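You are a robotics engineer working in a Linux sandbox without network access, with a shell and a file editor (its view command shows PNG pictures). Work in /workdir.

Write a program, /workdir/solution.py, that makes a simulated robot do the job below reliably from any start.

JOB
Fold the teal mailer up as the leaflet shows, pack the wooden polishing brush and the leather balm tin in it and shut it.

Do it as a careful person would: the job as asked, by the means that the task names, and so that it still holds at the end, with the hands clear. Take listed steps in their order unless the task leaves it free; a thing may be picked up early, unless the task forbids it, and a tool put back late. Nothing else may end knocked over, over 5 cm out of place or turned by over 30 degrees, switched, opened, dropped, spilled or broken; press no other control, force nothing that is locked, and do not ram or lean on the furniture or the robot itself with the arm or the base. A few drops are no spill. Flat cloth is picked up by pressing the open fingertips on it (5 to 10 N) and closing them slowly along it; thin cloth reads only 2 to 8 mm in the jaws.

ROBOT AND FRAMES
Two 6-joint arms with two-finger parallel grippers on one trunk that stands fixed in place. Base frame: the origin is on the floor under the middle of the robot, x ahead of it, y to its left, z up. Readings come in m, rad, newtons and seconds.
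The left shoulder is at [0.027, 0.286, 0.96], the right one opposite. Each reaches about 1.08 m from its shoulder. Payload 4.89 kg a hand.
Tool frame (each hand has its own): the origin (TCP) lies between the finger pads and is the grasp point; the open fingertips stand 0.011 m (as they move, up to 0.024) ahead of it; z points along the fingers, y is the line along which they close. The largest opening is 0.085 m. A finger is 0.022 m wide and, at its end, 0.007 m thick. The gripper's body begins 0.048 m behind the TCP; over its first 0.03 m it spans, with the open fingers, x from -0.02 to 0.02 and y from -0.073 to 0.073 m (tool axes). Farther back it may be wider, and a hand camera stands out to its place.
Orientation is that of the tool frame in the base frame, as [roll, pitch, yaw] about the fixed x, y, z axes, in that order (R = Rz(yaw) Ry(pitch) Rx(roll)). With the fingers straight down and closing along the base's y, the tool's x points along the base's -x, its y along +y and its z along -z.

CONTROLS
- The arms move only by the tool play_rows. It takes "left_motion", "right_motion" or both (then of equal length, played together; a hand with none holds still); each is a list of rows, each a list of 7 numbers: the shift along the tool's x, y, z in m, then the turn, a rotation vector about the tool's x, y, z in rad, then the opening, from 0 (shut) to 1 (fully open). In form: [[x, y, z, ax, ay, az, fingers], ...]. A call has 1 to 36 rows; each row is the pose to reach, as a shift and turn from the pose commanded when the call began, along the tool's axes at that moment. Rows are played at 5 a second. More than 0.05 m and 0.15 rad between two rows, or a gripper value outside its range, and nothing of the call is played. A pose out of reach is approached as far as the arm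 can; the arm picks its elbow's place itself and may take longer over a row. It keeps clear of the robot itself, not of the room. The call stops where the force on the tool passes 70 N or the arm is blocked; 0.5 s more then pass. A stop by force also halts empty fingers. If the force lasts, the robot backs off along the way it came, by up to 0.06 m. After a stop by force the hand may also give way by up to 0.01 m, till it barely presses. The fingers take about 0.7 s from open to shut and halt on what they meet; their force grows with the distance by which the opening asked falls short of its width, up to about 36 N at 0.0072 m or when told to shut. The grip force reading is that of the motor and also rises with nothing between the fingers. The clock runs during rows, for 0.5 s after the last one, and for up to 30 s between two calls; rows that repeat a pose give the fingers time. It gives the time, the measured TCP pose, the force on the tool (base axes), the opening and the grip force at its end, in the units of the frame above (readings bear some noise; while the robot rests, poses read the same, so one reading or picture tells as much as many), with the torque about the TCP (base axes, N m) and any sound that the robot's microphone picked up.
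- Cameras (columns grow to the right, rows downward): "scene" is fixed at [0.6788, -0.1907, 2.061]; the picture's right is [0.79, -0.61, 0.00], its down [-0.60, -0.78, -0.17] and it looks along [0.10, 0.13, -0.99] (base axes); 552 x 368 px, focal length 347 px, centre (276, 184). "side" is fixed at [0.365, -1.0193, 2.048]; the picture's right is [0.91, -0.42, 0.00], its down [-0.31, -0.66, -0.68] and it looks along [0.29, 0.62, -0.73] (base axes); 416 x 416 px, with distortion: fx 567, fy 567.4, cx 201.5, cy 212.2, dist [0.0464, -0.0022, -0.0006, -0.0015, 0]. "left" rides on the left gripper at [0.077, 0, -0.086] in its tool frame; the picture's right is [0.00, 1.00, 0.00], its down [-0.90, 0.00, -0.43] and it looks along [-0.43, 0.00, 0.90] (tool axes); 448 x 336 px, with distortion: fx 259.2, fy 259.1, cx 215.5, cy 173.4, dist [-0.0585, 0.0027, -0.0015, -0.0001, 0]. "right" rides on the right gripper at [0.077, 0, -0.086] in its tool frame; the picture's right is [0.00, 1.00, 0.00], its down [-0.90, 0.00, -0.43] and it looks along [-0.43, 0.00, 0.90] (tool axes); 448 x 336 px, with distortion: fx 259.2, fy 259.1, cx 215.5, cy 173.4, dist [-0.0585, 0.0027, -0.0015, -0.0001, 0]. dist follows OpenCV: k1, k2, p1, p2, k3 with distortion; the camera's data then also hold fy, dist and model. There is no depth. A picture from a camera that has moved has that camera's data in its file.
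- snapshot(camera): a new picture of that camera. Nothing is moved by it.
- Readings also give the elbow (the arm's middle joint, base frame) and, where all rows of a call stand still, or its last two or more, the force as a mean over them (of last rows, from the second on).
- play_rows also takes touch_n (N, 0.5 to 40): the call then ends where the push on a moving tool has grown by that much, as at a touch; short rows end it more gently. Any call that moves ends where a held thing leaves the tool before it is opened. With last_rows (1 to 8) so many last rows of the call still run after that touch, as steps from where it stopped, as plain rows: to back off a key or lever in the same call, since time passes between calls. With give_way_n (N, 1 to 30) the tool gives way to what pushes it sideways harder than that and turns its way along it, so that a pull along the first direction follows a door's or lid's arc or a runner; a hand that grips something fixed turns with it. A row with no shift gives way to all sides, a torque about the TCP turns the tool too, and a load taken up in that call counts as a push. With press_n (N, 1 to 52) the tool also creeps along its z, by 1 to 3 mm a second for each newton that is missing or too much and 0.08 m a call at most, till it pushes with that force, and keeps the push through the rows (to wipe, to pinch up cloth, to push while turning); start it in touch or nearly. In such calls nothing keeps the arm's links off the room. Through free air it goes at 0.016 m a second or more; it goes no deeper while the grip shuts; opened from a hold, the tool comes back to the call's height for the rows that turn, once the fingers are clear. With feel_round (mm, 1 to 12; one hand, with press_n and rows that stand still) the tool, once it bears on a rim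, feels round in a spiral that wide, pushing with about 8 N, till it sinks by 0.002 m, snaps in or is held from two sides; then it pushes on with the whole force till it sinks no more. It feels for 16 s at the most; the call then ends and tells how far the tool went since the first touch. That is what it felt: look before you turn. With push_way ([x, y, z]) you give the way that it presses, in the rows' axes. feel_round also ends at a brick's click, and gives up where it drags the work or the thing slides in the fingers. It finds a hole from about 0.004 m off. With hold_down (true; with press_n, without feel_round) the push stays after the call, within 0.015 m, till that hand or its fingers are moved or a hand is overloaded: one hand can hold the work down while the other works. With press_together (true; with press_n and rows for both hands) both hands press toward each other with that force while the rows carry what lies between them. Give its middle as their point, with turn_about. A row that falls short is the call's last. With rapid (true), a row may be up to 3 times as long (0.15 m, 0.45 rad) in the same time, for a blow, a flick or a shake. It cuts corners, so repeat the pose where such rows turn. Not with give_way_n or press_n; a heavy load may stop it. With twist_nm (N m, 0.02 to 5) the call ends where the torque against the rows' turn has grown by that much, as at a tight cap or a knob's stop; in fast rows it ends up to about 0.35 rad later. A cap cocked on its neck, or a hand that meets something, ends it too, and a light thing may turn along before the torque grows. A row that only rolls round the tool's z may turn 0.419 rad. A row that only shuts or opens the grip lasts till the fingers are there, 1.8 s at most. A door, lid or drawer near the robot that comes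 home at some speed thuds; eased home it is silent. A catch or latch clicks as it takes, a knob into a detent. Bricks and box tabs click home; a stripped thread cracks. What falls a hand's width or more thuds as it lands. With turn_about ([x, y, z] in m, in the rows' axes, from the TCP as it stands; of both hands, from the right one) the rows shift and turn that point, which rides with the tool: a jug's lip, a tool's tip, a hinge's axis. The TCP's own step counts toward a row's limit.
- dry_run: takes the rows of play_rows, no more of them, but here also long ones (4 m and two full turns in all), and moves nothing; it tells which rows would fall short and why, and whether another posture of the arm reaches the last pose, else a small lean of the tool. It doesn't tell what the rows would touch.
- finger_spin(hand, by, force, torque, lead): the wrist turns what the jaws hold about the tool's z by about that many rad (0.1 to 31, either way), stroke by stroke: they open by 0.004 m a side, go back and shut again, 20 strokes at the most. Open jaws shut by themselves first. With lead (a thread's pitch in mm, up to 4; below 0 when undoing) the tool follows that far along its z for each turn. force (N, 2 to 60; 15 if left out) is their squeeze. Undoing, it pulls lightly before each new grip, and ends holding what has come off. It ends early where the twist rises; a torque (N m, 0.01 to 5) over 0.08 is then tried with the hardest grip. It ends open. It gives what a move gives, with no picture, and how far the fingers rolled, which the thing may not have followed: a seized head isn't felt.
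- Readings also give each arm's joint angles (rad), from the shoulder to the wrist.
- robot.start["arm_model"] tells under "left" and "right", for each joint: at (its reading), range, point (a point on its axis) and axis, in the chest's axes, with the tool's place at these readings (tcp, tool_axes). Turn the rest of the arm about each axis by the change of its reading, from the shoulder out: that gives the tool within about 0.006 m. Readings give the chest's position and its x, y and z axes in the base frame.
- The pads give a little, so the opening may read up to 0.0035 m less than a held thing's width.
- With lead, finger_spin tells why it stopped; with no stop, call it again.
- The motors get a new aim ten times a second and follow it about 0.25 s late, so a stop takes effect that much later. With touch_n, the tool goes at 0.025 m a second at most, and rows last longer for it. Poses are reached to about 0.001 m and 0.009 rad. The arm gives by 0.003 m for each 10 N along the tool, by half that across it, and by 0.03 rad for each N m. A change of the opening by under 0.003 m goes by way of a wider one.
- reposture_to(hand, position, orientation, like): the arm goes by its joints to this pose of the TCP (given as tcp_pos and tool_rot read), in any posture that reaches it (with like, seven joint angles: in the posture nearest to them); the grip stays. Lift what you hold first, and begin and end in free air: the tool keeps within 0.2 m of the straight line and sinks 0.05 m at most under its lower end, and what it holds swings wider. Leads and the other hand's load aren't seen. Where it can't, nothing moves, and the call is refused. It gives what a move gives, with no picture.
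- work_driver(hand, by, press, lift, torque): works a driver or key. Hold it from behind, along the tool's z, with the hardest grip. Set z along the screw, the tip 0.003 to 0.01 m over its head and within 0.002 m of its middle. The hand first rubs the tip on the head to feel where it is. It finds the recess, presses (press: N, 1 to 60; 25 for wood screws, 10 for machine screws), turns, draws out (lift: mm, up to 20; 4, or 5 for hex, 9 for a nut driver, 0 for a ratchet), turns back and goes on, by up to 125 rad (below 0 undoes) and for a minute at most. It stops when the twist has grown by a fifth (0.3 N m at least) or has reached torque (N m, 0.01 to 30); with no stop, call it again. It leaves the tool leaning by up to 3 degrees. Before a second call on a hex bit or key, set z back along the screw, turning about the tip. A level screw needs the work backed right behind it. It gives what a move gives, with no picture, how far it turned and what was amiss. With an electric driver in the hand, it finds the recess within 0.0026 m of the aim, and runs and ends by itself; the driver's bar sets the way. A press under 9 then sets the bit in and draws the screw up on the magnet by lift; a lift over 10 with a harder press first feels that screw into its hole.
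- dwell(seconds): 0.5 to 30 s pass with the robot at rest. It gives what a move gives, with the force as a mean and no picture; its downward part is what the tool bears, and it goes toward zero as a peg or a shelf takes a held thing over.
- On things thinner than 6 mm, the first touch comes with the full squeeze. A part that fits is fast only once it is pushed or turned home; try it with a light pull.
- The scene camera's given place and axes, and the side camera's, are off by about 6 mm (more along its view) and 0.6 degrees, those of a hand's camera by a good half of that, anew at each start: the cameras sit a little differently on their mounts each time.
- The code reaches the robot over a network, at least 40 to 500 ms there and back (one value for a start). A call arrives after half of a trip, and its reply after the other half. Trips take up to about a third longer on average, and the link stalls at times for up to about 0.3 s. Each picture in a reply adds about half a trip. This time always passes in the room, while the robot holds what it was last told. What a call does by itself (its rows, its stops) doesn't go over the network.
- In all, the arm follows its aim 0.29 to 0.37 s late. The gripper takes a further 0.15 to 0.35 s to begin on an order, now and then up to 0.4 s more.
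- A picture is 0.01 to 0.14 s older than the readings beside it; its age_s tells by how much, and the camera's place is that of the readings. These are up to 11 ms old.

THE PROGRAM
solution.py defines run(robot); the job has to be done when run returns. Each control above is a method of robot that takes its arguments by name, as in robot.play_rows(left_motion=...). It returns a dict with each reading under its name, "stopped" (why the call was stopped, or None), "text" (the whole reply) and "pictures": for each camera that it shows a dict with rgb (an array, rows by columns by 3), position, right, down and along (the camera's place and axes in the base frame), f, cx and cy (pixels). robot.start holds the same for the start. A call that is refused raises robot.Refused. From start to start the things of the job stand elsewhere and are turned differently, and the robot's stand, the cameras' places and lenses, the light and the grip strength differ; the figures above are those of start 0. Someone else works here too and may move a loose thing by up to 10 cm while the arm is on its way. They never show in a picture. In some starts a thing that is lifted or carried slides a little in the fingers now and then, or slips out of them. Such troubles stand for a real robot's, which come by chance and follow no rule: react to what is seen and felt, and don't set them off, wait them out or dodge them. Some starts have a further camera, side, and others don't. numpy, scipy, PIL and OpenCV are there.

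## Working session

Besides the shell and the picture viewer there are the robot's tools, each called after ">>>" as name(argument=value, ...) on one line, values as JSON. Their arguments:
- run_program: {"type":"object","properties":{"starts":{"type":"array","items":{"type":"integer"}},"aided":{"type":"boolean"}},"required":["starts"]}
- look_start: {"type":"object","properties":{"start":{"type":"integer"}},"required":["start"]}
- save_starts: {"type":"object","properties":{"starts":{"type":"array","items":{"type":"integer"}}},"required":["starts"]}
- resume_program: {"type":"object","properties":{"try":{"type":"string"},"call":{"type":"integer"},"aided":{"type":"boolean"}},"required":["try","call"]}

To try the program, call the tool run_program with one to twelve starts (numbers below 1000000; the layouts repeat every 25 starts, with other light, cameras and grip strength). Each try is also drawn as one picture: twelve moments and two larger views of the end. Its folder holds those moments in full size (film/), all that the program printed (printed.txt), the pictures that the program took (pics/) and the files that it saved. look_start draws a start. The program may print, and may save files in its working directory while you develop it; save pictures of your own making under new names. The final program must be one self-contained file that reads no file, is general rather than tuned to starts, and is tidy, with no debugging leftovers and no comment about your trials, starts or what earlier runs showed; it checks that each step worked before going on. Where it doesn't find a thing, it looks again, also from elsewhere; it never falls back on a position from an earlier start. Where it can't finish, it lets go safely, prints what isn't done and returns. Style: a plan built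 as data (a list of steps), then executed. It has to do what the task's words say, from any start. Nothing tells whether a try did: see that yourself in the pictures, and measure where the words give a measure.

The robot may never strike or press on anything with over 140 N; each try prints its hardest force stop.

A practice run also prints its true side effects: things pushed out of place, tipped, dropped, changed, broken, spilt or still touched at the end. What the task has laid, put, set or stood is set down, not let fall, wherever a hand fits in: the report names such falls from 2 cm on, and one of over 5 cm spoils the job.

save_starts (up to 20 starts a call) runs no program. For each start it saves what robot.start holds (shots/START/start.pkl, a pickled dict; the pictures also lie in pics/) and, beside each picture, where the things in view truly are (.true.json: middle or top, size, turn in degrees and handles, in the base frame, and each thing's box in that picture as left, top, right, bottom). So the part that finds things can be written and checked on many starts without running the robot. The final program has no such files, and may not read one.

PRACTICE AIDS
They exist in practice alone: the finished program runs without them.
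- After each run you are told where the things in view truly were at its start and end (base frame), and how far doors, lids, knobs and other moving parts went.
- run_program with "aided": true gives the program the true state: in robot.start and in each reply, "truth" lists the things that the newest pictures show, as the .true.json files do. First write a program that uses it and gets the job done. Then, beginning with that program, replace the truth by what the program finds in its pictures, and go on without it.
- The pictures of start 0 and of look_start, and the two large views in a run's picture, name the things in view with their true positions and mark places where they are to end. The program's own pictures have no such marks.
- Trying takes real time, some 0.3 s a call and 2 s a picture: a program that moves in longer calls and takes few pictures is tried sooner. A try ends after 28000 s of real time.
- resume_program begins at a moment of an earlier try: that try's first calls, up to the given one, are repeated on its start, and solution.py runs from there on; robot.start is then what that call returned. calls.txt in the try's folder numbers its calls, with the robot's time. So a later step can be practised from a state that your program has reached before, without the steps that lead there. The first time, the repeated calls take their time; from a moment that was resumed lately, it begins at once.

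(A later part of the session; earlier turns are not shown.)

```bash
cd /workdir && cat src/a_motion.py src/b_sight.py
```

```text
import re
from typing import Callable, NamedTuple

import cv2
import numpy as np
from scipy.spatial.transform import Rotation

HANDS = ("left", "right")
SIDE = {"left": 1, "right": -1}
OTHER = {"left": "right", "right": "left"}
JAWS = 85.0          # widest opening, mm
PAD = 11.0           # half a finger's width, mm
FINGER = 6.5         # a finger's thickness at its end, mm
STIFFNESS = 2.2      # how hard a fingertip pushes for each mm that it is held back, N


class Failed(Exception):
    """A step could not be done."""


def cos(deg):
    return np.cos(np.radians(deg))


def sin(deg):
    return np.sin(np.radians(deg))


def ramp(x, x0, x1):
    """0 before x0, 1 after x1, linear in between."""
    return float(np.clip((x - x0) / (x1 - x0), 0, 1))


def tip_reach(gap):
    """How far the fingertips stand ahead of the TCP at this opening (mm)."""
    return np.sqrt(57.5 ** 2 - (gap / 2 - 5.7) ** 2) - 33.1


def attitude(camera, lean=(0, 0)):
    """Fingers down, the hand camera toward the bearing `camera`, the wrist then leant by `lean` (degrees along u, v)."""
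    down = np.array([[cos(camera), sin(camera), 0], [sin(camera), -cos(camera), 0], [0, 0, -1]])
    return Rotation.from_rotvec(np.radians([-lean[1], lean[0], 0])).as_matrix() @ down


class Frame:
    """A frame on the counter top, in mm: u ahead, v to the left, w up."""

    def __init__(self, x, y, z, yaw):
        self.origin = np.array([x, y, z], float)
        self.yaw = float(yaw)
        self.R = Rotation.from_euler("z", yaw, degrees=True).as_matrix()

    def world(self, points):
        return self.origin + np.asarray(points, float) @ self.R.T / 1000

    def local(self, points):
        return (np.asarray(points, float) - self.origin) @ self.R * 1000

    def toward(self, other, share):
        return Frame(*(self.origin + (other.origin - self.origin) * share), self.yaw + (other.yaw - self.yaw) * share)

    def steps(self, other):
        return int(np.linalg.norm(other.origin - self.origin) / 0.012 + abs(other.yaw - self.yaw) / 4) + 1

    def pose(self, place, camera, lean=(0, 0), gap=0.0, point=(0, 0), side=1, roll=0.0):
        """Hand pose that puts `point` of the fingertips' plane (tool x, y) at `place`; side -1 mirrors it in v."""
        rolled = Rotation.from_euler("x", -side * roll, degrees=True).as_matrix()
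        R = self.R @ rolled @ attitude(side * camera, (lean[0], side * lean[1]))
        offset = np.array([point[0], side * point[1], tip_reach(gap)]) / 1000
        return self.world([place[0], side * place[1], place[2]]) - R @ offset, R, gap


def blend(a, b, share):
    """The pose that lies this share of the way from a to b, with b's opening."""
    turn = Rotation.from_matrix(a[1].T @ b[1]).as_rotvec()
    return a[0] + (b[0] - a[0]) * share, a[1] @ Rotation.from_rotvec(turn * share).as_matrix(), b[2]


def between(a, b, step=45.0):
    """Poses from a (left out) to b, at most `step` mm and one row's turn apart."""
    turn = Rotation.from_matrix(a[1].T @ b[1]).as_rotvec()
    most = 0.41 if np.hypot(turn[0], turn[1]) + np.linalg.norm(b[0] - a[0]) < 1e-6 else 0.145
    n = int(np.ceil(max(np.linalg.norm(b[0] - a[0]) * 1000 / step, np.linalg.norm(turn) / most, 1)))
    return [blend(a, b, k / n) for k in range(1, n + 1)]


def lifted(pose, mm):
    return pose[0] + [0, 0, mm / 1000], pose[1], pose[2]


def shut(pose):
    return pose[0], pose[1], 0.0


class Hands:
    """Keeps the commanded poses and turns lists of poses into rows."""

    def __init__(self, robot):
        self.robot = robot
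        self.reply = robot.start
        self.aim = {h: (*self.measured(h), min(JAWS, self.width(h))) for h in HANDS}
        self.trail = []         # both hands' poses, row by row, since they last stood clear
        self.bearing = {}       # how hard a hand that holds the work down is to press
        self.carrying = False
        self.clicks = 0

    def measured(self, hand):
        return (np.array(self.reply[hand + "_tcp_pos"]),
                Rotation.from_euler("xyz", self.reply[hand + "_tool_rot"]).as_matrix())

    def width(self, hand):
        return self.reply[hand + "_width"] * 1000

    def force(self, hand):
        return np.array(self.reply.get(hand + "_mean force", self.reply[hand + "_contact_force"]))

    def move(self, left=None, right=None, step=45.0, may_stop=False, **options):
        """Takes each hand through its list of poses, both at once. True if a touch ended the move, as allowed."""
        paths = {}
        for hand, poses in zip(HANDS, (left, right)):
            if poses:
                stations = [self.aim[hand]] + list(poses)
                paths[hand] = [p for a, b in zip(stations, stations[1:]) for p in between(a, b, step)]
                self.bearing.pop(hand, None)
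        rows = [{hand: path[min(k, len(path) - 1)] for hand, path in paths.items()}
                for k in range(max(map(len, paths.values())))]
        for first in range(0, len(rows), 36):
            done = first + self.play(rows[first:first + 36], options)
            stopped = self.reply["stopped"]
            if stopped and "left the tool" in stopped and not self.carrying:
                for hand, newtons in list(self.bearing.items()):
                    self.bear(hand, newtons)
                rest = {hand: [row[hand] for row in rows[done:]] for hand in paths}
                return self.move(**rest, step=step, may_stop=may_stop, **options)
            if stopped and "left the tool" not in stopped and (may_stop or "touch_n" in options):
                return True
            if stopped:
                raise Failed(stopped.split(";")[0])
        return False

    def play(self, rows, options):
        """Plays one call. Returns how many of its rows were completed."""
        motions = {}
        for hand in rows[0]:
            p0, R0, _ = self.aim[hand]
            motions[hand + "_motion"] = [
                [*map(float, R0.T @ (p - p0)), *map(float, Rotation.from_matrix(R0.T @ R).as_rotvec()), gap / JAWS]
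                for p, R, gap in (row[hand] for row in rows)]
        self.reply = self.robot.play_rows(**motions, **options)
        self.clicks += self.reply["text"].count("click")
        stopped = self.reply["stopped"]
        if stopped or "out of reach" in self.reply["text"]: dprint('   STOP', (stopped or ' '.join(l for l in self.reply["text"].split('\n') if 'reach' in l))[:200], self.force('left').round(), self.force('right').round())
        number = re.search(r"row (\d+)", stopped or "")
        done = int(number.group(1)) - 1 if number else 0 if stopped else len(rows)
        self.trail += [{**self.aim, **row} for row in rows[:done]]
        for hand in HANDS if stopped else rows[0]:
            goal = rows[min(done, len(rows) - 1)].get(hand, self.aim[hand])
            p, R = self.measured(hand)
            free = np.linalg.norm(self.force(hand)) < 2.5
            astray = np.linalg.norm(p - goal[0]) > 0.004
            if stopped or "press_n" in options:
                self.aim[hand] = p - (0 if free else self.force(hand) / STIFFNESS / 1000), R, goal[2]
            else:
                self.aim[hand] = blend(goal, (p, R, goal[2]), free * (1.0 if astray else 0.4))
        return done

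    def one(self, hand, poses, **options):
        return self.move(**{hand: poses}, **options)

    def wait(self, seconds):
        self.reply = self.robot.dwell(seconds=seconds)

    def bear(self, hand, newtons):
        """Shifts the aim of a hand that rests on something till it presses straight down with this force."""
        for _ in range(3):
            excess = self.force(hand) - [0, 0, newtons]
            if np.linalg.norm(excess) < 0.15 * newtons + 1:
                break
            p, R, gap = self.aim[hand]
            shift = np.clip(excess / STIFFNESS * [0.7, 0.7, 1], -8, 8) / 1000
            self.one(hand, [(p + shift, R, gap)] * 3)
        self.bearing[hand] = newtons

    def retrace(self):
        """Backs both hands out along the way they came."""
        way, self.carrying = self.trail[::-1], False
        for first in range(0, len(way), 12):
            self.move(**{hand: [poses[hand] for poses in way[first:first + 12]] for hand in HANDS}, may_stop=True)
        self.trail = []


# The mailer's dimensions in its own frame (mm): u toward the lid, v to the left.
HALF_DEPTH, HALF_WIDTH, HEIGHT, CARD = 63.5, 103.3, 63.0, 3.0
EAR_CREASE, WING_CREASE, LID, FLAP = 100.0, 91.5, 123.8, 57.2
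BEVEL = 4.0          # how far the counter's rounded nose stands out from the line that shows


def blank():
    """The sheet's panels, parents first: name -> (parent, point on the crease, its axis, outline, edges that are creases)."""
    def whole(half):
        return half + [(u, -v) for u, v in half[::-1]]
    panels = {
        "base": (None, (0, 0), (0, 1), whole([(-63.5, 103.3), (63.5, 103.3)]), (0, 1, 2, 3)),
        "front wall": ("base", (-63.5, 0), (0, 1), whole([(-127, 100), (-63.5, 100)]), (0, 1, 2)),
        "back wall": ("base", (63.5, 0), (0, -1), whole([(63.5, 100), (126.5, 100)]), (0, 1, 2, 3)),
        "lid": ("back wall", (126.5, 0), (0, -1), whole([(126.5, 91.5), (250.3, 91.5)]), (0, 1, 2, 3)),
        "tuck flap": ("lid", (250.3, 0), (0, -1), whole([(250.3, 87.5), (292, 87.5), (302.5, 82), (307.5, 71)]), (7,))}
    ear = [(67, 100), (67, 156), (70, 159.5), (109, 159.5), (122, 136), (124.5, 100)]
    wing = [(128, 91.5), (135, 111.5), (150, 128), (165, 138), (182, 146), (225, 146), (243, 91.5)]
    for hand, side in SIDE.items():
        for name, parent, outline, creases in (
                ("front ear", "front wall", [(-u, v) for u, v in ear], (5,)),
                ("back ear", "back wall", ear, (5,)),
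                ("wing", "lid", wing, (6,)),
                ("outer wall", "base", [(-65, 103.3), (-65, 166.2), (65, 166.2), (65, 103.3)], (1, 3)),
                ("wall top", hand + " outer wall", [(-61, 166.2), (-61, 172.9), (61, 172.9), (61, 166.2)], (1, 3)),
                ("inner wall", hand + " wall top", [(-61, 172.9), (-58, 233.3), (58, 233.3), (61, 172.9)], (3,))):
            outline = [(u, side * v) for u, v in outline]
            panels[f"{hand} {name}"] = (parent, outline[0], (side, 0), outline, creases)
    return panels


class Mailer:
    """The mailer's shape for a given state: a dict of its place (x, y, z, yaw) and of each crease's angle."""

    def __init__(self):
        self.panels = blank()
        self.names = list(self.panels)
        self.outlines, samples = [], []
        self.borders = np.zeros((len(self.names), 8, 3))
        for k, (_, _, _, outline, creases) in enumerate(self.panels.values()):
            corners = np.array(outline, float)
            self.outlines.append(corners)
            for e, (a, b) in enumerate(zip(corners, np.roll(corners, -1, 0))):
                length = np.linalg.norm(b - a)
                normal = np.array([b[1] - a[1], a[0] - b[0]]) / length
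                normal *= np.sign(normal @ (a - corners.mean(0)))
                self.borders[k, e] = *normal, -normal @ a
                count = int(length / 7)
                samples += [(*(a + (b - a) * (i + 0.5) / count), *normal, k, e not in creases) for i in range(count)]
        samples = np.array(samples)
        self.spots, self.normals = samples[:, :2], samples[:, 2:4]
        self.owner, self.cut = samples[:, 4].astype(int), samples[:, 5] > 0

    def placed(self, state):
        """Each panel's rotation and shift, which take its place in the flat sheet (mm) to the base frame (mm)."""
        turns = Rotation.from_rotvec([np.radians(state.get(name, 0.0)) * np.array([*panel[2], 0])
                                      for name, panel in self.panels.items()]).as_matrix()
        R, t = np.empty((len(turns), 3, 3)), np.empty((len(turns), 3))
        R[0] = Frame(0, 0, 0, state["yaw"]).R
        t[0] = state["x"], state["y"], state["z"] + CARD / 2
        for k, (parent, pivot, *_) in list(enumerate(self.panels.values()))[1:]:
            p = self.names.index(parent)
            R[k] = R[p] @ turns[k]
            t[k] = t[p] + (R[p] - R[k])[:, :2] @ pivot
        return R, t

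    def edge_points(self, R, t, eye, chosen=slice(None)):
        """The sampled edge points, on the face that is turned to the eye."""
        face = np.sign(np.einsum("ki,ki->k", eye - t, R[:, :, 2])) * CARD / 2
        owner = self.owner[chosen]
        return np.einsum("nij,nj->ni", R[owner], np.c_[self.spots[chosen], face[owner]]) + t[owner]

    def hits(self, R, t, eye, points):
        """Where the line of sight through each point meets each panel, 1 being at the point; infinite for a miss."""
        start = np.einsum("kij,ki->kj", R, eye - t)[:, None]
        way = (points - eye) @ R
        share = -start[..., 2] / np.where(abs(way[..., 2]) < 1e-9, 1e-9, way[..., 2])
        flat = start[..., :2] + share[..., None] * way[..., :2]
        outside = flat @ self.borders[..., :2].transpose(0, 2, 1) + self.borders[:, None, :, 2]
        return np.where((outside.max(2) <= 0) & (share > 0), share, np.inf)

    def contour(self, state, view):
        """The samples at which the teal should end in this view: their numbers, pixels and outward directions."""
        R, t = self.placed(state)
        eye = view.eye(state)
        points = self.edge_points(R, t, eye)
        sight = points - eye
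        far = np.linalg.norm(sight, axis=1)
        sight /= far[:, None]
        normals = np.einsum("nij,nj->ni", R[self.owner][:, :, :2], self.normals)
        across = np.cross(np.cross(R[self.owner][:, :, 2], normals), sight)
        across *= (np.sign(np.sum(across * normals, 1)) / (np.linalg.norm(across, axis=1) + 1e-9))[:, None]
        step = across * (2.5 * far / view.focal)[:, None]
        inner, outer = (self.hits(R, t, eye, points + way * step) for way in (-1, 1))
        shown = (inner.argmin(0) == self.owner) & np.isfinite(inner.min(0))
        raw_edge = self.cut & (np.sum(normals * sight, 1) < -0.45) & (outer.min(0) > 1 + 12 / far)
        pixels = view.project(points, state)
        outward = view.project(points + step, state) - pixels
        chosen = np.flatnonzero(shown & (np.isinf(outer.min(0)) | raw_edge) & view.sees(pixels))
        return chosen, pixels[chosen], outward[chosen] / np.linalg.norm(outward[chosen], axis=1)[:, None]

    def silhouette(self, state, view):
        R, t = self.placed(state)
        return view.draw([outline @ R[k, :, :2].T + t[k] for k, outline in enumerate(self.outlines)], state)


def balanced(rgb):
    """The picture without its colour cast, judged first from all its dull pixels and then from the greyest of them."""
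    pixels, cast = rgb[::2, ::2].reshape(-1, 3), np.ones(3, np.float32)
    pixels = pixels[(pixels.min(1) > 25) & (pixels.max(1) < 245)]
    for dull in (0.5, 0.22):
        even = pixels / cast
        grey = pixels[(np.ptp(even, axis=1) < dull * even.max(1)) & (even[:, 1] < 1.3 * even[:, 0])]
        if len(grey) > 200:
            cast = np.median(grey / grey[:, 1:2], axis=0)
< truncated lines 307-321 >
...green + red + 10), (green - blue) / (green + blue + 10)
        self.teal = (self.cool > 0.13) & (abs(self.warm) < 0.08)
        self.free = np.ones(green.shape, bool) if gap is None else ~self.fingers(gap)

    def fingers(self, gap):
        """Where the hand's own fingers stand in its camera's picture."""
        tip, half = tip_reach(gap), gap / 2
        axes = np.array([[0, 1, 0], [-0.902, 0, -0.432], [-0.432, 0, 0.902]])
        pad = [(13, half - 2, tip + 2), (13, half + 10, tip + 2), (16, half - 3, tip - 42), (16, half + 16, tip - 36)]
        link = [(17, half + 14, tip - 30), (17, half + 35, tip - 44), (21, half - 3, tip - 40), (22, 0, -50), (22, 70, -62)]
        parts = [[(x * a, side * y, z) for x, y, z in part for a in (1, -1)] for side in (1, -1) for part in (pad, link)]
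        return self.draw([(np.array(part) - [77, 0, -86]) @ axes.T @ self.axes + self.place for part in parts], {})

    def mount(self, state):
        """The small shift (mm) and turn (degrees) by which this camera sits off its given place."""
        return np.array([state.get((self.name, k), 0.0) for k in range(6)])

    def eye(self, state):
        return self.place + self.mount(state)[:3] @ self.axes

    def turned(self, state):
        return Rotation.from_rotvec(self.mount(state)[3:], degrees=True).as_matrix() @ self.axes

    def project(self, points, state):
        seen = (points - self.eye(state)) @ self.turned(state).T
        x, y = np.clip(seen[:, :2] / np.maximum(seen[:, 2:], 1), -1.6, 1.6).T
        k1, k2, p1, p2, k3 = self.dist
        r2 = x * x + y * y
        bend = 1 + r2 * (k1 + r2 * (k2 + r2 * k3))
        bent = np.c_[x * bend + 2 * p1 * x * y + p2 * (r2 + 2 * x * x), y * bend + p1 * (r2 + 2 * y * y) + 2 * p2 * x * y]
        return bent * self.matrix.diagonal()[:2] + self.matrix[:2, 2]

    def ground(self, pixels, height, state):
        """The points at this height that the pixels show."""
        flat = cv2.undistortPoints(np.array(pixels, float).reshape(-1, 1, 2), self.matrix, self.dist)[:, 0]
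        rays, eye = np.c_[flat, np.ones(len(flat))] @ self.turned(state), self.eye(state)
        return eye + rays * ((height - eye[2]) / np.minimum(rays[:, 2:], -0.05))

    def draw(self, parts, state):
        """The mask of these convex parts, each given by its corners."""
        mask = np.zeros(self.bright.shape, np.uint8)
        pixels = np.round(self.project(np.concatenate(parts), state) * 16).astype(np.int32)
        for part in np.split(pixels, np.cumsum([len(p) for p in parts])[:-1]):
            cv2.fillConvexPoly(mask, cv2.convexHull(part), 1, shift=4)
        return mask > 0

    def sees(self, pixels):
        size = self.free.shape[::-1]
        x, y = np.clip(pixels, 0, np.subtract(size, 1)).round().astype(int).T
        return np.all((pixels > 3) & (pixels < np.subtract(size, 4)), axis=1) & self.free[y, x]

    def profile(self, image, pixels, outward, offsets):
        """The image's values along a short line through each pixel."""
        at = (pixels[:, None] + outward[:, None] * offsets[:, None]).astype(np.float32)
        return cv2.remap(image, at[..., 0], at[..., 1], cv2.INTER_LINEAR, borderMode=cv2.BORDER_REPLICATE)

    def teal_edge(self, pixels, outward, reach):
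        """How far outward of each pixel the teal ends, the nearest such place within reach; NaN where there is none."""
        if not len(pixels):
            return np.zeros(0)
        offsets = np.arange(-reach - 2.5, reach + 2.6, 0.5)
        tint, cool = (self.profile(image, pixels, outward, offsets) for image in (self.tint, self.cool))
        n, rows = len(offsets), np.arange(len(pixels))
        fall = tint[:, 2:n - 4] - tint[:, 4:n - 2]
        before, here, after = fall[:, 1:-3], fall[:, 2:-2], fall[:, 3:-1]
        inside, outside = cool[:, :n - 10], np.minimum(cool[:, 7:n - 3], cool[:, 10:])
        good = (here >= before) & (here > after) & (here > 2) & (inside > 0.13) & (outside < 0.55 * inside)
        best = np.where(good, abs(offsets[5:-5]), np.inf).argmin(1)
        before, here, after = before[rows, best], here[rows, best], after[rows, best]
        fine = 0.25 * (after - before) / np.maximum(2 * here - before - after, 1e-6)
        return np.where(good[rows, best], offsets[5:-5][best] + fine, np.nan)


MAILER = Mailer()


def overlap(state, views):
    """How well the mailer's silhouette covers the teal and nothing else."""
    score = 0.0
    for view in views:
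        mask = MAILER.silhouette(state, view) & view.free
        teal = np.count_nonzero(mask & view.teal)
        score += teal - 0.7 * (np.count_nonzero(mask) - teal)
    return score


def evidence(state, views, reach=2.0):
    """For each panel, how many of the edge samples that should show do, and how many should."""
    counts = np.zeros((2, len(MAILER.names)))
    for view in views:
        chosen, pixels, outward = MAILER.contour(state, view)
        found = np.isfinite(view.teal_edge(pixels, outward, reach))
        counts += [np.bincount(MAILER.owner[chosen], weights, len(MAILER.names)) for weights in (found, None)]
    return counts


def climb(state, score, steps, rounds=4):
    """Improves the score by trying each of the steps both ways, with ever smaller ones."""
    best = score(state)
    for size in 0.5 ** np.arange(rounds):
        improved = True
        while improved:
            improved = False
            for trial in [{**state, key: state[key] + way * size * step} for key, step in steps.items() for way in (1, -1)]:
                value = score(trial)
                if value > best:
                    state, best, improved = trial, value, True
    return state


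def refine(state, views, spread, reaches=(9, 6, 4, 3, 2, 2)):
    """Pulls the model's edges onto those in the pictures. `spread` names what is free, and how far it is likely to be off."""
    keys, prior, stiffness = list(spread), state, 1 / np.array(list(spread.values()), float) ** 2

    def offsets(trial, matches):
        R, t = MAILER.placed(trial)
        return np.concatenate([
            np.sum((view.project(MAILER.edge_points(R, t, view.eye(trial), chosen), trial) - seen) * outward, 1)
            for view, chosen, seen, outward in matches])
    for reach in reaches:
        matches = []
        for view in views:
            chosen, pixels, outward = MAILER.contour(state, view)
            shift = view.teal_edge(pixels, outward, reach)
            found = np.isfinite(shift)
            matches.append((view, chosen[found], (pixels + outward * shift[:, None])[found], outward[found]))
        error = offsets(state, matches)
        slope = np.array([offsets({**state, key: state.get(key, 0.0) + 0.1}, matches) - error for key in keys]).T / 0.1
        drift = np.array([state.get(key, 0.0) - prior.get(key, 0.0) for key in keys])
        step = np.zeros(len(keys))
        for _ in range(5):
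            weight = 0.5 / (1 + ((error + slope @ step) / (0.3 * reach)) ** 2)
            curvature = slope.T @ (slope * weight[:, None]) + np.diag(stiffness)
            step = -np.linalg.solve(curvature, slope.T @ (weight * error) + stiffness * drift)
        state = {**state, **{key: state.get(key, 0.0) + d for key, d in zip(keys, step)}}
    return state


def match(state, views):
    """How well the mailer's edges agree with the pictures."""
    found, due = evidence(state, views).sum(1)
    return found - 0.7 * (due - found)


def search(state, views, yaws, **free):
    """Lays the mailer on the largest patch of teal, whichever of these ways round fits best."""
    count, _, stats, centres = cv2.connectedComponentsWithStats(views[0].teal.astype(np.uint8))
    if count < 2:
        return state
    x, y, _ = views[0].ground(centres[1 + stats[1:, cv2.CC_STAT_AREA].argmax()], state["z"], state)[0]
    trials = []
    for yaw in yaws:
        trial = {**state, "x": x, "y": y, "yaw": yaw}
        shown = np.argwhere(MAILER.silhouette(trial, views[0]))[:, ::-1]
        if len(shown):
            dx, dy, _ = views[0].ground(shown.mean(0), state["z"], state)[0] - (x, y, 0)
            trials.append({**trial, "x": x - dx, "y": y - dy})

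    def score(trial):
        return overlap(trial, views)
    best = sorted(trials + [state], key=score)[-3:]
    return max((climb(trial, score, {"x": 16, "y": 16, "yaw": 8, **free}) for trial in best), key=score)


def counter_edge(state, views):
    """The counter's front edge: the one straight line at the counter's height that shows in all the views."""
    xs, ys = np.arange(state["x"] - 330, state["x"] - 10), np.arange(-420.0, 421, 10)
    points = np.array([(x, y, state["z"]) for y in ys for x in xs])
    steps = np.zeros((len(ys), len(xs)), np.float32)
    for view in views:
        pixels = view.project(points, state)
        at = pixels.reshape(len(ys), len(xs), 2).astype(np.float32)
        shade = np.log(cv2.remap(view.bright, at, None, cv2.INTER_LINEAR) + 10)
        card = cv2.remap(cv2.dilate(view.teal.astype(np.uint8), np.ones((9, 9))), at, None, cv2.INTER_NEAREST) > 0
        steps += np.minimum(abs(np.gradient(shade, axis=1)), 0.12) * (view.sees(pixels).reshape(card.shape) & ~card)
    steps = cv2.GaussianBlur(steps, (9, 1), 1.5)
    yaws = np.arange(-12, 12.1, 0.25)
    sums = np.array([sum(np.interp(xs - y * slant, xs, row, 0, 0) for y, row in zip(ys, steps))
                     for slant in np.tan(np.radians(yaws))])
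    turn, place = np.unravel_index(sums.argmax(), sums.shape)
    return Frame((xs[place] - BEVEL) / 1000, 0, state["z"] / 1000, yaws[turn])


def agreement(state, views):
    """The share of the mailer's edges that show where they should."""
    found, due = evidence(state, views).sum(1)
    return found / max(due, 50)


def track(state, views, result):
    """Fits the mailer's place and folds. The angles of `result` stand unless other ones fit the pictures clearly better."""
    def fit(trial, loose=4):
        folds = {name: loose if name in result else 4 for name in MAILER.names
                 if trial[name] > 10 or name in result or name == "lid"}
        return refine(trial, views, {"x": 30, "y": 30, "yaw": 15, **folds})

    def score(trial):
        return match(trial, views)

    def part(shares):
        angles = {name: state[name] + (result[name] - state[name]) * share for name, share in zip(result, shares)}
        return {**state, **angles, **{key: best[key] for key in ("x", "y", "yaw")}}
    guesses = [{**state, **result}, state] if result else [state]
    best = max(map(fit, guesses), key=score)
    if agreement(best, views) < 0.7:
        best = max((fit(search(guess, views, state["yaw"] + np.arange(-60, 61, 15))) for guess in guesses), key=score)
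    if not result:
        return fit(best)
    ones = np.ones(len(result))
    wanted = fit(part(ones))
    shares = {tuple(ones * share) for share in (0.75, 0.5, 0.25, 0)} | {tuple(row) for row in 1 - np.eye(len(result))}
    other = max((fit(part(row), 10) for row in shares), key=score)
    other = fit(climb(other, score, dict.fromkeys(result, 16), 3))
    return other if score(other) > score(wanted) + 35 else wanted


def gauge(state, views, name, least=30):
    """The angle of one crease that fits the pictures best."""
    state = max(({**state, name: angle} for angle in range(least, 100, 3)), key=lambda trial: match(trial, views))
    return refine(state, views, {name: 10}, (3, 2))[name]


def rounded_block(length, width, low, high, radius):
    return np.array([(a * (length / 2 - du), b * (width / 2 - dv), w) for a in (1, -1) for b in (1, -1) for du, dv, w in (
        (radius, 0, low), (0, radius, low), (radius, 0, high - radius), (0, radius, high - radius), (radius, radius, high))])


def cylinder(diameter, low, high):
    return np.array([(diameter / 2 * cos(a), diameter / 2 * sin(a), w) for a in range(0, 360, 15) for w in (low, high)])


def on_edge(shape):
    """The shape turned a quarter turn about its u axis, standing on the same spot."""
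    u, v, w = shape.T
    return np.c_[u, w - w.mean(), v - v.min()]


def wood(view):
    return (view.cool < -0.06) & (view.warm > -0.6 * view.cool) & (view.warm < -2.3 * view.cool) & (view.bright > 70)


def wood_or_bristles(view):
    return (view.cool < -0.06) & (view.warm > -0.4 * view.cool) & (view.warm < -2.3 * view.cool) & (view.bright > 25)


def green(view):
    return (view.cool > 0.065) & (view.warm > 0.03 + 0.08 * view.cool) & (view.warm < 0.22)


def bare_metal(view):
    return (abs(view.cool) < 0.06) & (abs(view.warm) < 0.1) & (view.bright > 50)


def metal_or_green(view):
    return bare_metal(view) | green(view)


def patches(mask):
    """A mask without small holes, specks and thin lines, and the outlines of its patches."""
    def outlines(image):
        return cv2.findContours(image, cv2.RETR_LIST, cv2.CHAIN_APPROX_NONE)[0]
    mask = cv2.morphologyEx(mask.astype(np.uint8), cv2.MORPH_CLOSE, np.ones((3, 3)))
    for outline in outlines(mask):
        if cv2.contourArea(outline) < 6000:
            cv2.drawContours(mask, [outline], 0, 1, cv2.FILLED)
    mask = cv2.morphologyEx(mask, cv2.MORPH_OPEN, np.ones((4, 4)))
    return mask, outlines(mask)


def spot(colour, shape, views, state, heights, allowed):
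    """The frame under a thing of this colour and shape, at one of these heights and an allowed place, or None."""
    seen = [patches(colour(view) & view.free) for view in views]
    soft = [cv2.GaussianBlur(mask.astype(np.float32), (0, 0), 1.5) for mask, _ in seen]

    def frame(pose):
        return Frame(*(pose[key] / 1000 for key in "xyz"), pose["yaw"])

    def drawn(pose, view):
        return view.draw([frame(pose).world(shape) * 1000], state) & view.free

    def score(pose):
        masks = [drawn(pose, view) for view in views]
        return sum(image[mask].sum() / np.sqrt(np.count_nonzero(mask) + 1) for image, mask in zip(soft, masks))

    def guesses(view, outline):
        for z in heights:
            spots = view.ground(outline, z + shape[:, 2].max() - 3, state)
            (x, y), sides, yaw = cv2.minAreaRect(spots[:, :2].astype(np.float32))
            long, wide = np.sort(sides)[::-1] / np.ptp(shape, axis=0)[:2]
            pose = {"x": x, "y": y, "z": z, "yaw": yaw + 90 * (sides[0] < sides[1])}
            if allowed(frame(pose).origin) and 0.7 < long < 1.35 and 0.4 < wide < 1.8:
                yield pose
    best, likeness = None, 0.45
    for view, (mask, outlines) in zip(views, seen):
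        for outline in outlines:
            pose = max(guesses(view, outline), key=score, default=None)
            if pose:
                pose = climb(pose, score, {"x": 4, "y": 4, "yaw": 4})
                patch, model = cv2.drawContours(np.zeros_like(mask), [outline], 0, 1, cv2.FILLED) & mask > 0, drawn(pose, view)
                common = np.count_nonzero(patch & model) / (np.count_nonzero(patch | model) + 1)
                if common > likeness:
                    best, likeness = frame(pose), common
    return best
```

```bash
cd /workdir && cat src/c_fold.py src/d_lid.py
```

```text
WALL_REST = 75.0     # where an overfolded wall springs back to, degrees
SETTING = 7.0        # how long a crease is held overfolded so that it takes its set, s


def swing(angle, radius, behind=0.0):
    """A point `radius` from a crease and `behind` a panel that is folded by `angle`: (outward, up)."""
    return radius * cos(angle) + behind * sin(angle), radius * sin(angle) - behind * cos(angle)


def hold(job, hand, approach, place, camera, lean, gap=0.0, high=110, newtons=32):
    """Presses the mailer down with the fingertips, while the other hand goes through `approach`. Returns the way out."""
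    def at(above):
        pose = job.box.pose((place[0], place[1], place[2] + above), camera, lean, gap, side=SIDE[hand])
        return lifted(pose, PAD * abs(pose[1][2, 0]) + FINGER * abs(pose[1][2, 1]))
    job.hands.move(**{hand: [at(high), at(10), at(3), at(-3), at(-0.28 * newtons)], OTHER[hand]: approach})
    job.hands.bear(hand, newtons)
    return [at(0), at(high)]


def square_up(job, depth):
    """Cages the sheet between two fingertips in opposite inner corners and slides it to its station."""
    box, hands, goal = job.box, job.hands, job.station(depth)
    rear = "left" if goal.yaw > box.yaw else "right"

    def at(frame, hand, du, dv, w):
        way = 1 if hand == rear else -1
        return frame.pose((way * (66 + du), 161 + dv, w), 180, (-10 * (way > 0), 0), 0, (way * PAD, -FINGER), SIDE[hand])

    def both(stations, **options):
        hands.move(**{h: [at(f, h, *place) for f, *place in stations] for h in HANDS}, **options)
    both([(box, 9, 9, 70)])
    if not job.glance():
        return
    both([(box, 9, 9, 8)])
    both([(box, 9, 9, -2), (box, 9, 0, -2), (box, 0, 0, -2)], step=5)
    job.log('caged')
    count = box.steps(goal)
    both([(box.toward(goal, min(1, k / count)), 0, 0, -2) for k in range(1, count + 2)])
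    job.box = goal
    job.log('slid')
    both([(job.box, 4, 4, 0), (job.box, 5, 5, 15), (job.box, 5, 5, 80)])


def raise_back_wall(job):
    """Tips the sheet over the counter's edge to get a finger under the lid, then swings lid and wall over.

    A flat wing is in the hand's way at first, so the finger lifts by the wing's root and slides in further later on."""
    box, hands = job.box, job.hands
    grip = dict(camera=180, lean=(-60, 0))
    root = WING_CREASE + (22 if gauge(job.state, job.sights, "left wing", 0) < 28 else -8)
    dprint('   root', root)

    def tipper(w):
        return box.pose((-108, 0, w), gap=60, point=(PAD, 0), **grip)

    def peg(angle, radius, v, lean=60, turn=0, behind=12):
        out, up = swing(angle, radius, behind)
        return box.pose((HALF_DEPTH + out, v, up), -90 - turn, (lean * sin(turn), lean * cos(turn)))
    hands.move(left=[peg(0, 135, 175, behind=-70)], right=[tipper(60)])
    hands.move(left=[peg(0, 135, 175, behind=-12)], right=[tipper(12)], step=25)
    hands.move(right=[tipper(-13)], step=7)
    job.log('tipped')
    hands.move(left=[peg(0, 135, root, behind=-12)], step=20)
    job.log('in')
    hands.move(right=[tipper(15)], step=7)
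    leave = hold(job, "right", None, (-31, 0, CARD), gap=60, high=15, **grip)
    job.log('held')
    stroke = [peg(angle, radius, min(v, root), lean, turn) for angle, radius, v, lean, turn in (
        (18, 125, 113, 64, 5), (32, 118, 112, 68, 13), (45, 115, 110, 68, 22), (58, 115, 106, 63, 30),
        (72, 115, 94, 56, 34), (90, 118, 80, 48, 37), (108, 118, 74, 40, 41), (124, 112, 72, 33, 45))]
    hands.one("left", stroke[:4])
    job.log('58')
    hands.one("left", stroke[4:] + [peg(a, 105, 72, 25, 45, 9) for a in (135, 143)])
    job.log('138')
    hands.wait(SETTING)
    job.log('set')
    hands.one("left", stroke[:3:-1] + [peg(66, 115, 130, 55, 15), peg(66, 115, 210, 50, 5)])
    job.log('rel')
    hands.move(right=leave)


def raise_front_wall(job):
    """Hooks a finger under the overhanging front wall and swings it over."""
    box, hands = job.box, job.hands

    def at(out, up):
        return box.pose((-HALF_DEPTH - out, 28, up), 180, (-45, 0), 0, (-PAD, 0), side=-1)
    leave = hold(job, "left", [at(100, 60), at(90, -25)], (12, 45, CARD), 180, (0, 20))
    job.log('held')
    hands.one("right", [at(45, -25)] + [at(*swing(a, 46, behind)) for a, behind in ((0, 18), (20, 10), (40, 3))]
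              + [at(*swing(a, 46, 1.5)) for a in (60, 80, 100, 115, 128, 136, 140)])
    job.log('136')
    hands.wait(SETTING)
    job.log('set')
    hands.one("right", [at(*swing(a, 46, 1.5)) for a in (120, 95, 70)] + [at(50, 50), at(50, 110)])
    job.log('rel')
    hands.one("left", leave)


def draw_forward(job, hand, depth):
    """Pulls the mailer by the foot of its front wall with two fingertips, which also sets it square."""
    goal = job.station(depth, job.box)

    def at(frame, u, w):
        return frame.pose((u, 0, w), 180, (0, 0), 70, (PAD, 0))
    foot = CARD / 2 - HALF_DEPTH - 1
    job.hands.one(hand, [at(job.box, foot + 16, 110), at(job.box, foot + 16, 20)])
    job.hands.one(hand, [at(job.box, foot + 16, 7), at(job.box, foot, 7), at(goal, foot, 7)], step=8)
    job.box = goal
    job.hands.one(hand, [at(goal, foot + 16, 9), at(goal, foot + 16, 110)])


def flap_path(job, side, crease, root, way, tilt, height, reach, last, lean):
    """Fingertip poses that swing a side flap of an upright panel round to `last` degrees and back.

    The panel rises from `root` (u, w) at `tilt` degrees; `way` is 1 at the back of the box, -1 at its front."""
    def at(angle, radius, rise=0.0):
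        early = ramp(angle, 110, 15)
        out, inward = swing(angle, radius, 1.5 + 11 * abs(cos(angle)) + 6.5 * sin(angle))
        u, w = swing(tilt, height, -inward)
        return job.box.pose((way * (root[0] + u), crease + out, root[1] + w + rise), 180,
                            (way * 12 * early - 20 * (1 - early) * (way > 0), lean + 14 * early), side=side)
    stroke = [at(a, reach) for a in (-18, 15, 45, 75, 100, 125, last - 10, last, last)]
    back = [at(a, reach) for a in (last - 30, last - 60)] + [at(70, reach + 6), at(60, reach + 30, 20)]
    return [at(-12, reach + 45, 70), at(-12, reach + 45)], stroke + back


def fold_ears(job, hand):
    leave = hold(job, OTHER[hand], [job.box.pose((-100, 200, 130), 180, (-15, 30), side=SIDE[hand])], (0, 36, CARD), 90, (0, 15))
    for way, wall in ((-1, "front wall"), (1, "back wall")):
        tilt = max(WALL_REST, job.state[wall] - 4)
        entry, stroke = flap_path(job, SIDE[hand], EAR_CREASE, (HALF_DEPTH, CARD / 2), way, tilt, 18, 47, 158, 31)
        job.hands.one(hand, entry + stroke[:9])
        job.log('ear')
        job.hands.one(hand, stroke[9:] + [lifted(stroke[-1], 60)])
        job.log('rel')
    job.hands.one(OTHER[hand], leave)


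def hold_by_ears(job, hand, approach):
    """Presses two ears down and toward each other, which stands the front and back walls upright."""
    def at(tilt, depth=0.0):
        out, up = swing(tilt, 57, -35)
        return job.box.pose((0, EAR_CREASE + 9 - 6 * ramp(tilt, 73, 88), CARD / 2 + up - depth), 90, (0, 0),
                            min(JAWS, 2 * (HALF_DEPTH + out) - FINGER), side=SIDE[hand])
    job.hands.move(**{hand: [at(71, -50), at(71, -8)], OTHER[hand]: approach})
    job.hands.one(hand, [at(71, -2), at(71, 2)] + [at(t, 3) for t in (73, 76, 79, 82, 85, 88, 91, 91, 91)])
    job.log('on ears')
    job.hands.bear(hand, 10)
    return [at(91), at(80, -4), at(71, -8), at(71, -60)]


class SideWall:
    """Finger paths for one side wall, given by how far out from its foot the inner or outer finger stands."""

    def __init__(self, job, hand):
        self.job, self.hand, self.side = job, hand, SIDE[hand]

    def hook(self, angle, u=-47, gap=0):
        out, up = swing(angle, 100, 1.5)
        return self.job.box.pose((u, HALF_WIDTH + out, up - 12), 180, (-45, 0), gap, (-PAD, -gap / 2 - FINGER), self.side)

    def over(self, u, out, up, lean=-5, gap=52):
        return self.job.box.pose((u, HALF_WIDTH + out, up), 180, (lean, 0), gap, (0, -gap / 2 - FINGER), self.side)

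    def astride(self, gap, out, w, u=34, lean=-38, roll=0.0):
        return self.job.box.pose((u, HALF_WIDTH + out, w), 180, (lean, 0), gap, (0, gap / 2), self.side, roll)

    def way_up(self):
        """The approach and the stroke that stand the wall up and lay its inner half over the ears, from how it is now."""
        outer, top, inner = (self.job.state[f"{self.hand} {name}"] for name in ("outer wall", "wall top", "inner wall"))
        flatten = [self.over(-12, -34, 90, -6), self.over(-8, -44, 80), self.over(-8, -49, HEIGHT + 7)]
        if outer + top + inner < 74:
            first = -5 if outer < 38 else 20
            return ([lifted(self.hook(first + 5, -85), 70), self.hook(first, -85)],
                    [self.hook(a) for a in (-5, 8, 20, 32, 44) if a >= first]
                    + [self.hook(56, -45, 20), self.hook(68, -42, 40), self.hook(80, -39, 52)]
                    + [self.over(-35, 3, 94, -36), self.over(-25, -8, 98, -24), self.over(-18, -20, 97, -14)] + flatten)
        if top < 36:
            return ([self.over(-8, 80, 170), self.over(-8, 76, 92)],
                    [self.over(-8, 25, 93), self.over(-8, 0, 95), self.over(-8, -20, 95)] + flatten)
        return ([self.astride(70, 70, 130, 0, -8, 38), self.astride(70, 62, 46, 0, -8, 38)],
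                [self.astride(gap, out, w, 0, -8, roll) for gap, out, w, roll in (
                    (70, 35, 45, 38), (68, 18, 46, 34), (62, 6, 48, 26), (56, 3, 52, 15), (52, 3, 58, 5))])


def splayed(job, hand, slack):
    """Whether an ear stands so far out that it would block the side wall, by more than `slack` degrees."""
    dprint('   ears', [round(gauge(job.state, job.sights, f"{hand} {ear}")) for ear in ("front ear", "back ear")])
    return any(gauge(job.state, job.sights, f"{hand} {ear} ear") + slack < least for ear, least in (("front", 74), ("back", 76)))


def crease_side(job, hand):
    """Hooks a finger under the overhanging side wall, swings it up and creases its inner half over."""
    wall, hands = SideWall(job, hand), job.hands
    approach, stroke = wall.way_up()
    leave = hold(job, OTHER[hand], approach, (6, 40, CARD), 90, (0, 15))
    job.log('held')
    hands.one(hand, stroke)
    job.log('flat')
    hands.wait(3)
    hands.one(hand, [wall.over(-8, -34, 90), wall.over(-8, -8, 98), wall.over(-8, 25, 95), wall.over(-8, 55, 92)])
    hands.one(OTHER[hand], leave)


def lock_side(job, hand):
    """Rolls the side wall's inner half down over the ears, pinches it flat and presses its tabs home with the palm."""
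    wall, hands, holder = SideWall(job, hand), job.hands, OTHER[hand]
    for side, slack in ((hand, 0), (holder, 4)):
        if job.state[side + " outer wall"] < 25 and splayed(job, side, slack):
            fold_ears(job, side)
            job.look()
    approach, stroke = wall.way_up()
    if job.state[holder + " outer wall"] > 75:
        leave = hold(job, holder, approach, (6, 40, CARD), 90, (0, 15))
    else:
        leave = hold_by_ears(job, holder, approach)
    job.log('held')
    hands.one(hand, stroke)
    job.log('flat')
    if hands.force(holder)[2] < 2.5:
        raise Failed("the mailer slid out from under the other hand")
    hands.clicks = 0
    if hands.one(hand, [wall.astride(52, 9, 56, 4, -14), wall.astride(52, 9, 45, 18, -26), wall.astride(52, 6, 35)], touch_n=15):
        raise Failed("the inner wall caught on the way down")
    job.log('down')
    pinch = ((48, 28), (44, 22), (38, 20), (32, 21), (27, 23), (23, 25), (19, 27), (15, 29))
    hands.one(hand, [wall.astride(gap, 2, w) for gap, w in pinch] + [shut(wall.astride(15, 2, 29))] * 2)
    job.log('pinch')
    for _ in range(5):
        if hands.width(hand) < 13:
            break
        rocking = ((-30, -6), (-43, -6), (-30, 5), (-38, 0))
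        hands.one(hand, [shut(wall.astride(16, 2, 29, lean=lean, roll=roll)) for lean, roll in rocking])
        job.log('rocked')
    p, R, _ = wall.astride(10, 1.5, 10)
    for newtons in (42, 50, 56) if hands.width(hand) < 17 else ():
        hands.one(hand, [(p, R, 15), (p, R, 15), (p, R, 0)], may_stop=True)
        job.log('shut')
        hard = hands.aim[hand][0] - [0, 0, (newtons - hands.force(hand)[2]) / STIFFNESS / 1000]
        hands.one(hand, [(hard, R, gap) for gap in (0, 0, 0, 7, 11, 15, 22)], may_stop=True)
        job.log('pressed')
        if hands.clicks:
            break
    hands.one(hand, [lifted((p, R, 22), 12), lifted((p, R, 36), 25), lifted((p, R, 36), 80)])
    job.log('rel')
    hands.one(holder, leave)


BACK_TILT = 86.0     # how the back wall stands once the side walls have caught its ears, degrees
WING_SETTING = 1.0   # held overfolded this long, a wing springs back to just inside square, s
HINGE = np.array([HALF_DEPTH, CARD / 2]) + swing(BACK_TILT, HEIGHT)   # the lid's crease (u, w)


def push_back(job, hand, depth):
    """Pushes the mailer by the foot of its front wall with two fingertips, which also sets it square."""
    goal = job.station(depth, job.box)

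    def at(frame, u, w):
        return frame.pose((-HALF_DEPTH - CARD / 2 - u, 0, w), 180, (-25, 0), 80, (-PAD, 0))
    job.hands.one(hand, [at(job.box, 25, 130), at(job.box, 25, 22)])
    job.hands.one(hand, [at(job.box, 0, 22), at(goal, 0, 22), at(goal, 0, 22)], step=10)
    job.box = goal
    job.hands.one(hand, [at(goal, 25, 26), at(goal, 30, 130)])


def hold_by_floor(job, hand, approach):
    return hold(job, hand, approach, (-3, 20, CARD), 180, (-15, 8), high=130)


def hold_by_rim(job, hand, approach):
    return hold(job, hand, approach, (-10, HALF_WIDTH + 4, HEIGHT - 2), 90, (0, 25), high=60, newtons=16)


def fold_wing(job, hand):
    """Swings a wing round to the lid and holds it there, pushing low so that the lid stays up."""
    def at(angle, radius=33, height=30):
        early = ramp(angle, 120, 15)
        out, inward = swing(angle, radius, 1.5 + 11 * abs(cos(angle)) * early + 6.5 * sin(angle))
        u, w = HINGE + swing(BACK_TILT, height, -inward)
        return job.box.pose((u, WING_CREASE + out, w), 180, (15 * early - 30 * (1 - early), 38 + 10 * early), 0,
                            (-PAD * (1 - early) * ramp(angle, 90, 150), 0), SIDE[hand])
    leave = hold_by_floor(job, OTHER[hand], [at(60, 120, 90), at(20, 115, 70), at(-15, 85, 40)])
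    job.hands.one(hand, [at(-22, 60), at(-25)] + [at(a) for a in (10, 35, 60, 80)])
    job.log('80')
    job.hands.one(hand, [at(a) for a in (100, 120, 140, 155, 168, 174)])
    job.log('wing')
    job.hands.wait(WING_SETTING)
    job.log('set')
    job.hands.one(hand, [at(a) for a in (150, 125, 100)] + [at(80, 45), at(65, 75, 45), at(60, 110, 80)])
    job.hands.one(OTHER[hand], leave)
    job.log('rel')


def fold_tuck_flap(job, hand):
    """Takes the tuck flap between the jaws and turns it forward about its crease."""
    def at(angle, radius, gap):
        u, w = HINGE + swing(BACK_TILT - 3, LID) + swing(BACK_TILT - 3 + angle, radius)
        return job.box.pose((u, 25, w), 90, (93 - BACK_TILT - angle, 0), gap, side=SIDE[hand])
    leave = hold_by_rim(job, OTHER[hand], [at(45, 130, 60), at(15, FLAP + 40, 60)])
    job.hands.one(hand, [at(10, FLAP + 15, 60), at(6, 18, 60), at(6, 18, 0)])
    job.log('on flap')
    job.hands.one(hand, [at(a, 18, 0) for a in range(12, 93, 8)])
    job.log('flap')
    job.hands.one(hand, [at(a, 18, 0) for a in range(84, 43, -8)] + [at(44, 18, 30), at(44, FLAP + 40, 30)])
    job.hands.one(OTHER[hand], leave)
    job.log('rel')


def shut_lid(job, hand):
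    """Brings the lid down pinched between two fingertips, one on it and one on the tuck flap, which so stays turned in."""
    def spots(lid, flap, on_lid=52, on_flap=37):
        hinge = np.array([HALF_DEPTH, CARD / 2]) + swing(90 - (90 - BACK_TILT) * ramp(lid, 70, 90), HEIGHT)
        return (hinge + swing(180 - lid, LID - on_lid, CARD / 2),
                hinge + swing(180 - lid, LID) + swing(180 - lid + flap, on_flap, CARD / 2))

    def at(spot, finger, gap, lean):
        return job.box.pose((spot[0], -10, spot[1]), 90, (lean, 0), gap, (0, finger * gap / 2), SIDE[hand])

    def on_flap(lid, flap, radius, gap, lean):
        slope = max(0, lid - flap - lean)
        return lifted(at(spots(lid, flap, on_flap=radius)[1], -1, gap, lean), FINGER * sin(slope))

    def pinch(lid, flap, radius=37):
        rear, front = spots(lid, flap, on_flap=radius)
        du, dw = rear - front
        return at(rear, 1, min(JAWS, np.hypot(du, dw)), -np.degrees(np.arctan2(dw, du)))

    def on_lid(lid, gap, lean):
        return at(spots(lid, 90)[0], 1, gap, lean)
    ajar = 180 - job.state["back wall"] - job.state["lid"]
    strokes = [[pinch(33, 128), pinch(28, 127, 35), pinch(23, 123, 31)], [pinch(18, 118, 26), pinch(13, 108, 20)],
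               [on_lid(10, 62, 0), on_lid(5, 70, 8), on_lid(0, 70, 12), on_lid(-5, 70, 12)]]
    if ajar > 65:
        strokes[:0] = [[on_flap(95, 45, 36, 80, -14), on_flap(88, 53, 38, 80, -5), on_flap(80, 63, 39, 80, 3),
                        on_flap(73, 75, 40, 78, 7), on_flap(66, 88, 40, 74, 11), pinch(60, 97, 40)],
                       [pinch(54, 106, 40), pinch(48, 115, 39), pinch(43, 123, 38), pinch(38, 127)]]
    elif ajar > 27:
        strokes[:0] = [[pinch(max(ajar, 42), flap, 40) for flap in (45, 60, 75, 90, 105, 118)] + [pinch(38, 127)]]
    else:
        strokes = strokes[-1:]
    leave = hold_by_rim(job, OTHER[hand], [lifted(strokes[0][0], 70), lifted(strokes[0][0], 20)])
    job.log('above')
    for stroke in strokes:
        job.hands.one(hand, stroke)
        job.log('lid')
    job.hands.wait(3)
    job.hands.move(**{hand: [on_lid(0, 70, 12), lifted(on_lid(0, 70, 12), 80)], OTHER[hand]: leave})
    job.log('rel')


def check_lid(job, _hand):
    job.peer(SIDELONG)
    job.state["lid"] = gauge(job.state, job.sights, "lid")
    ajar = 180 - job.state["back wall"] - job.state["lid"]
    dprint('   ajar', round(ajar, 1))
    return [f"the lid stands {ajar:.0f} degrees ajar"] if ajar > 5 else []
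```

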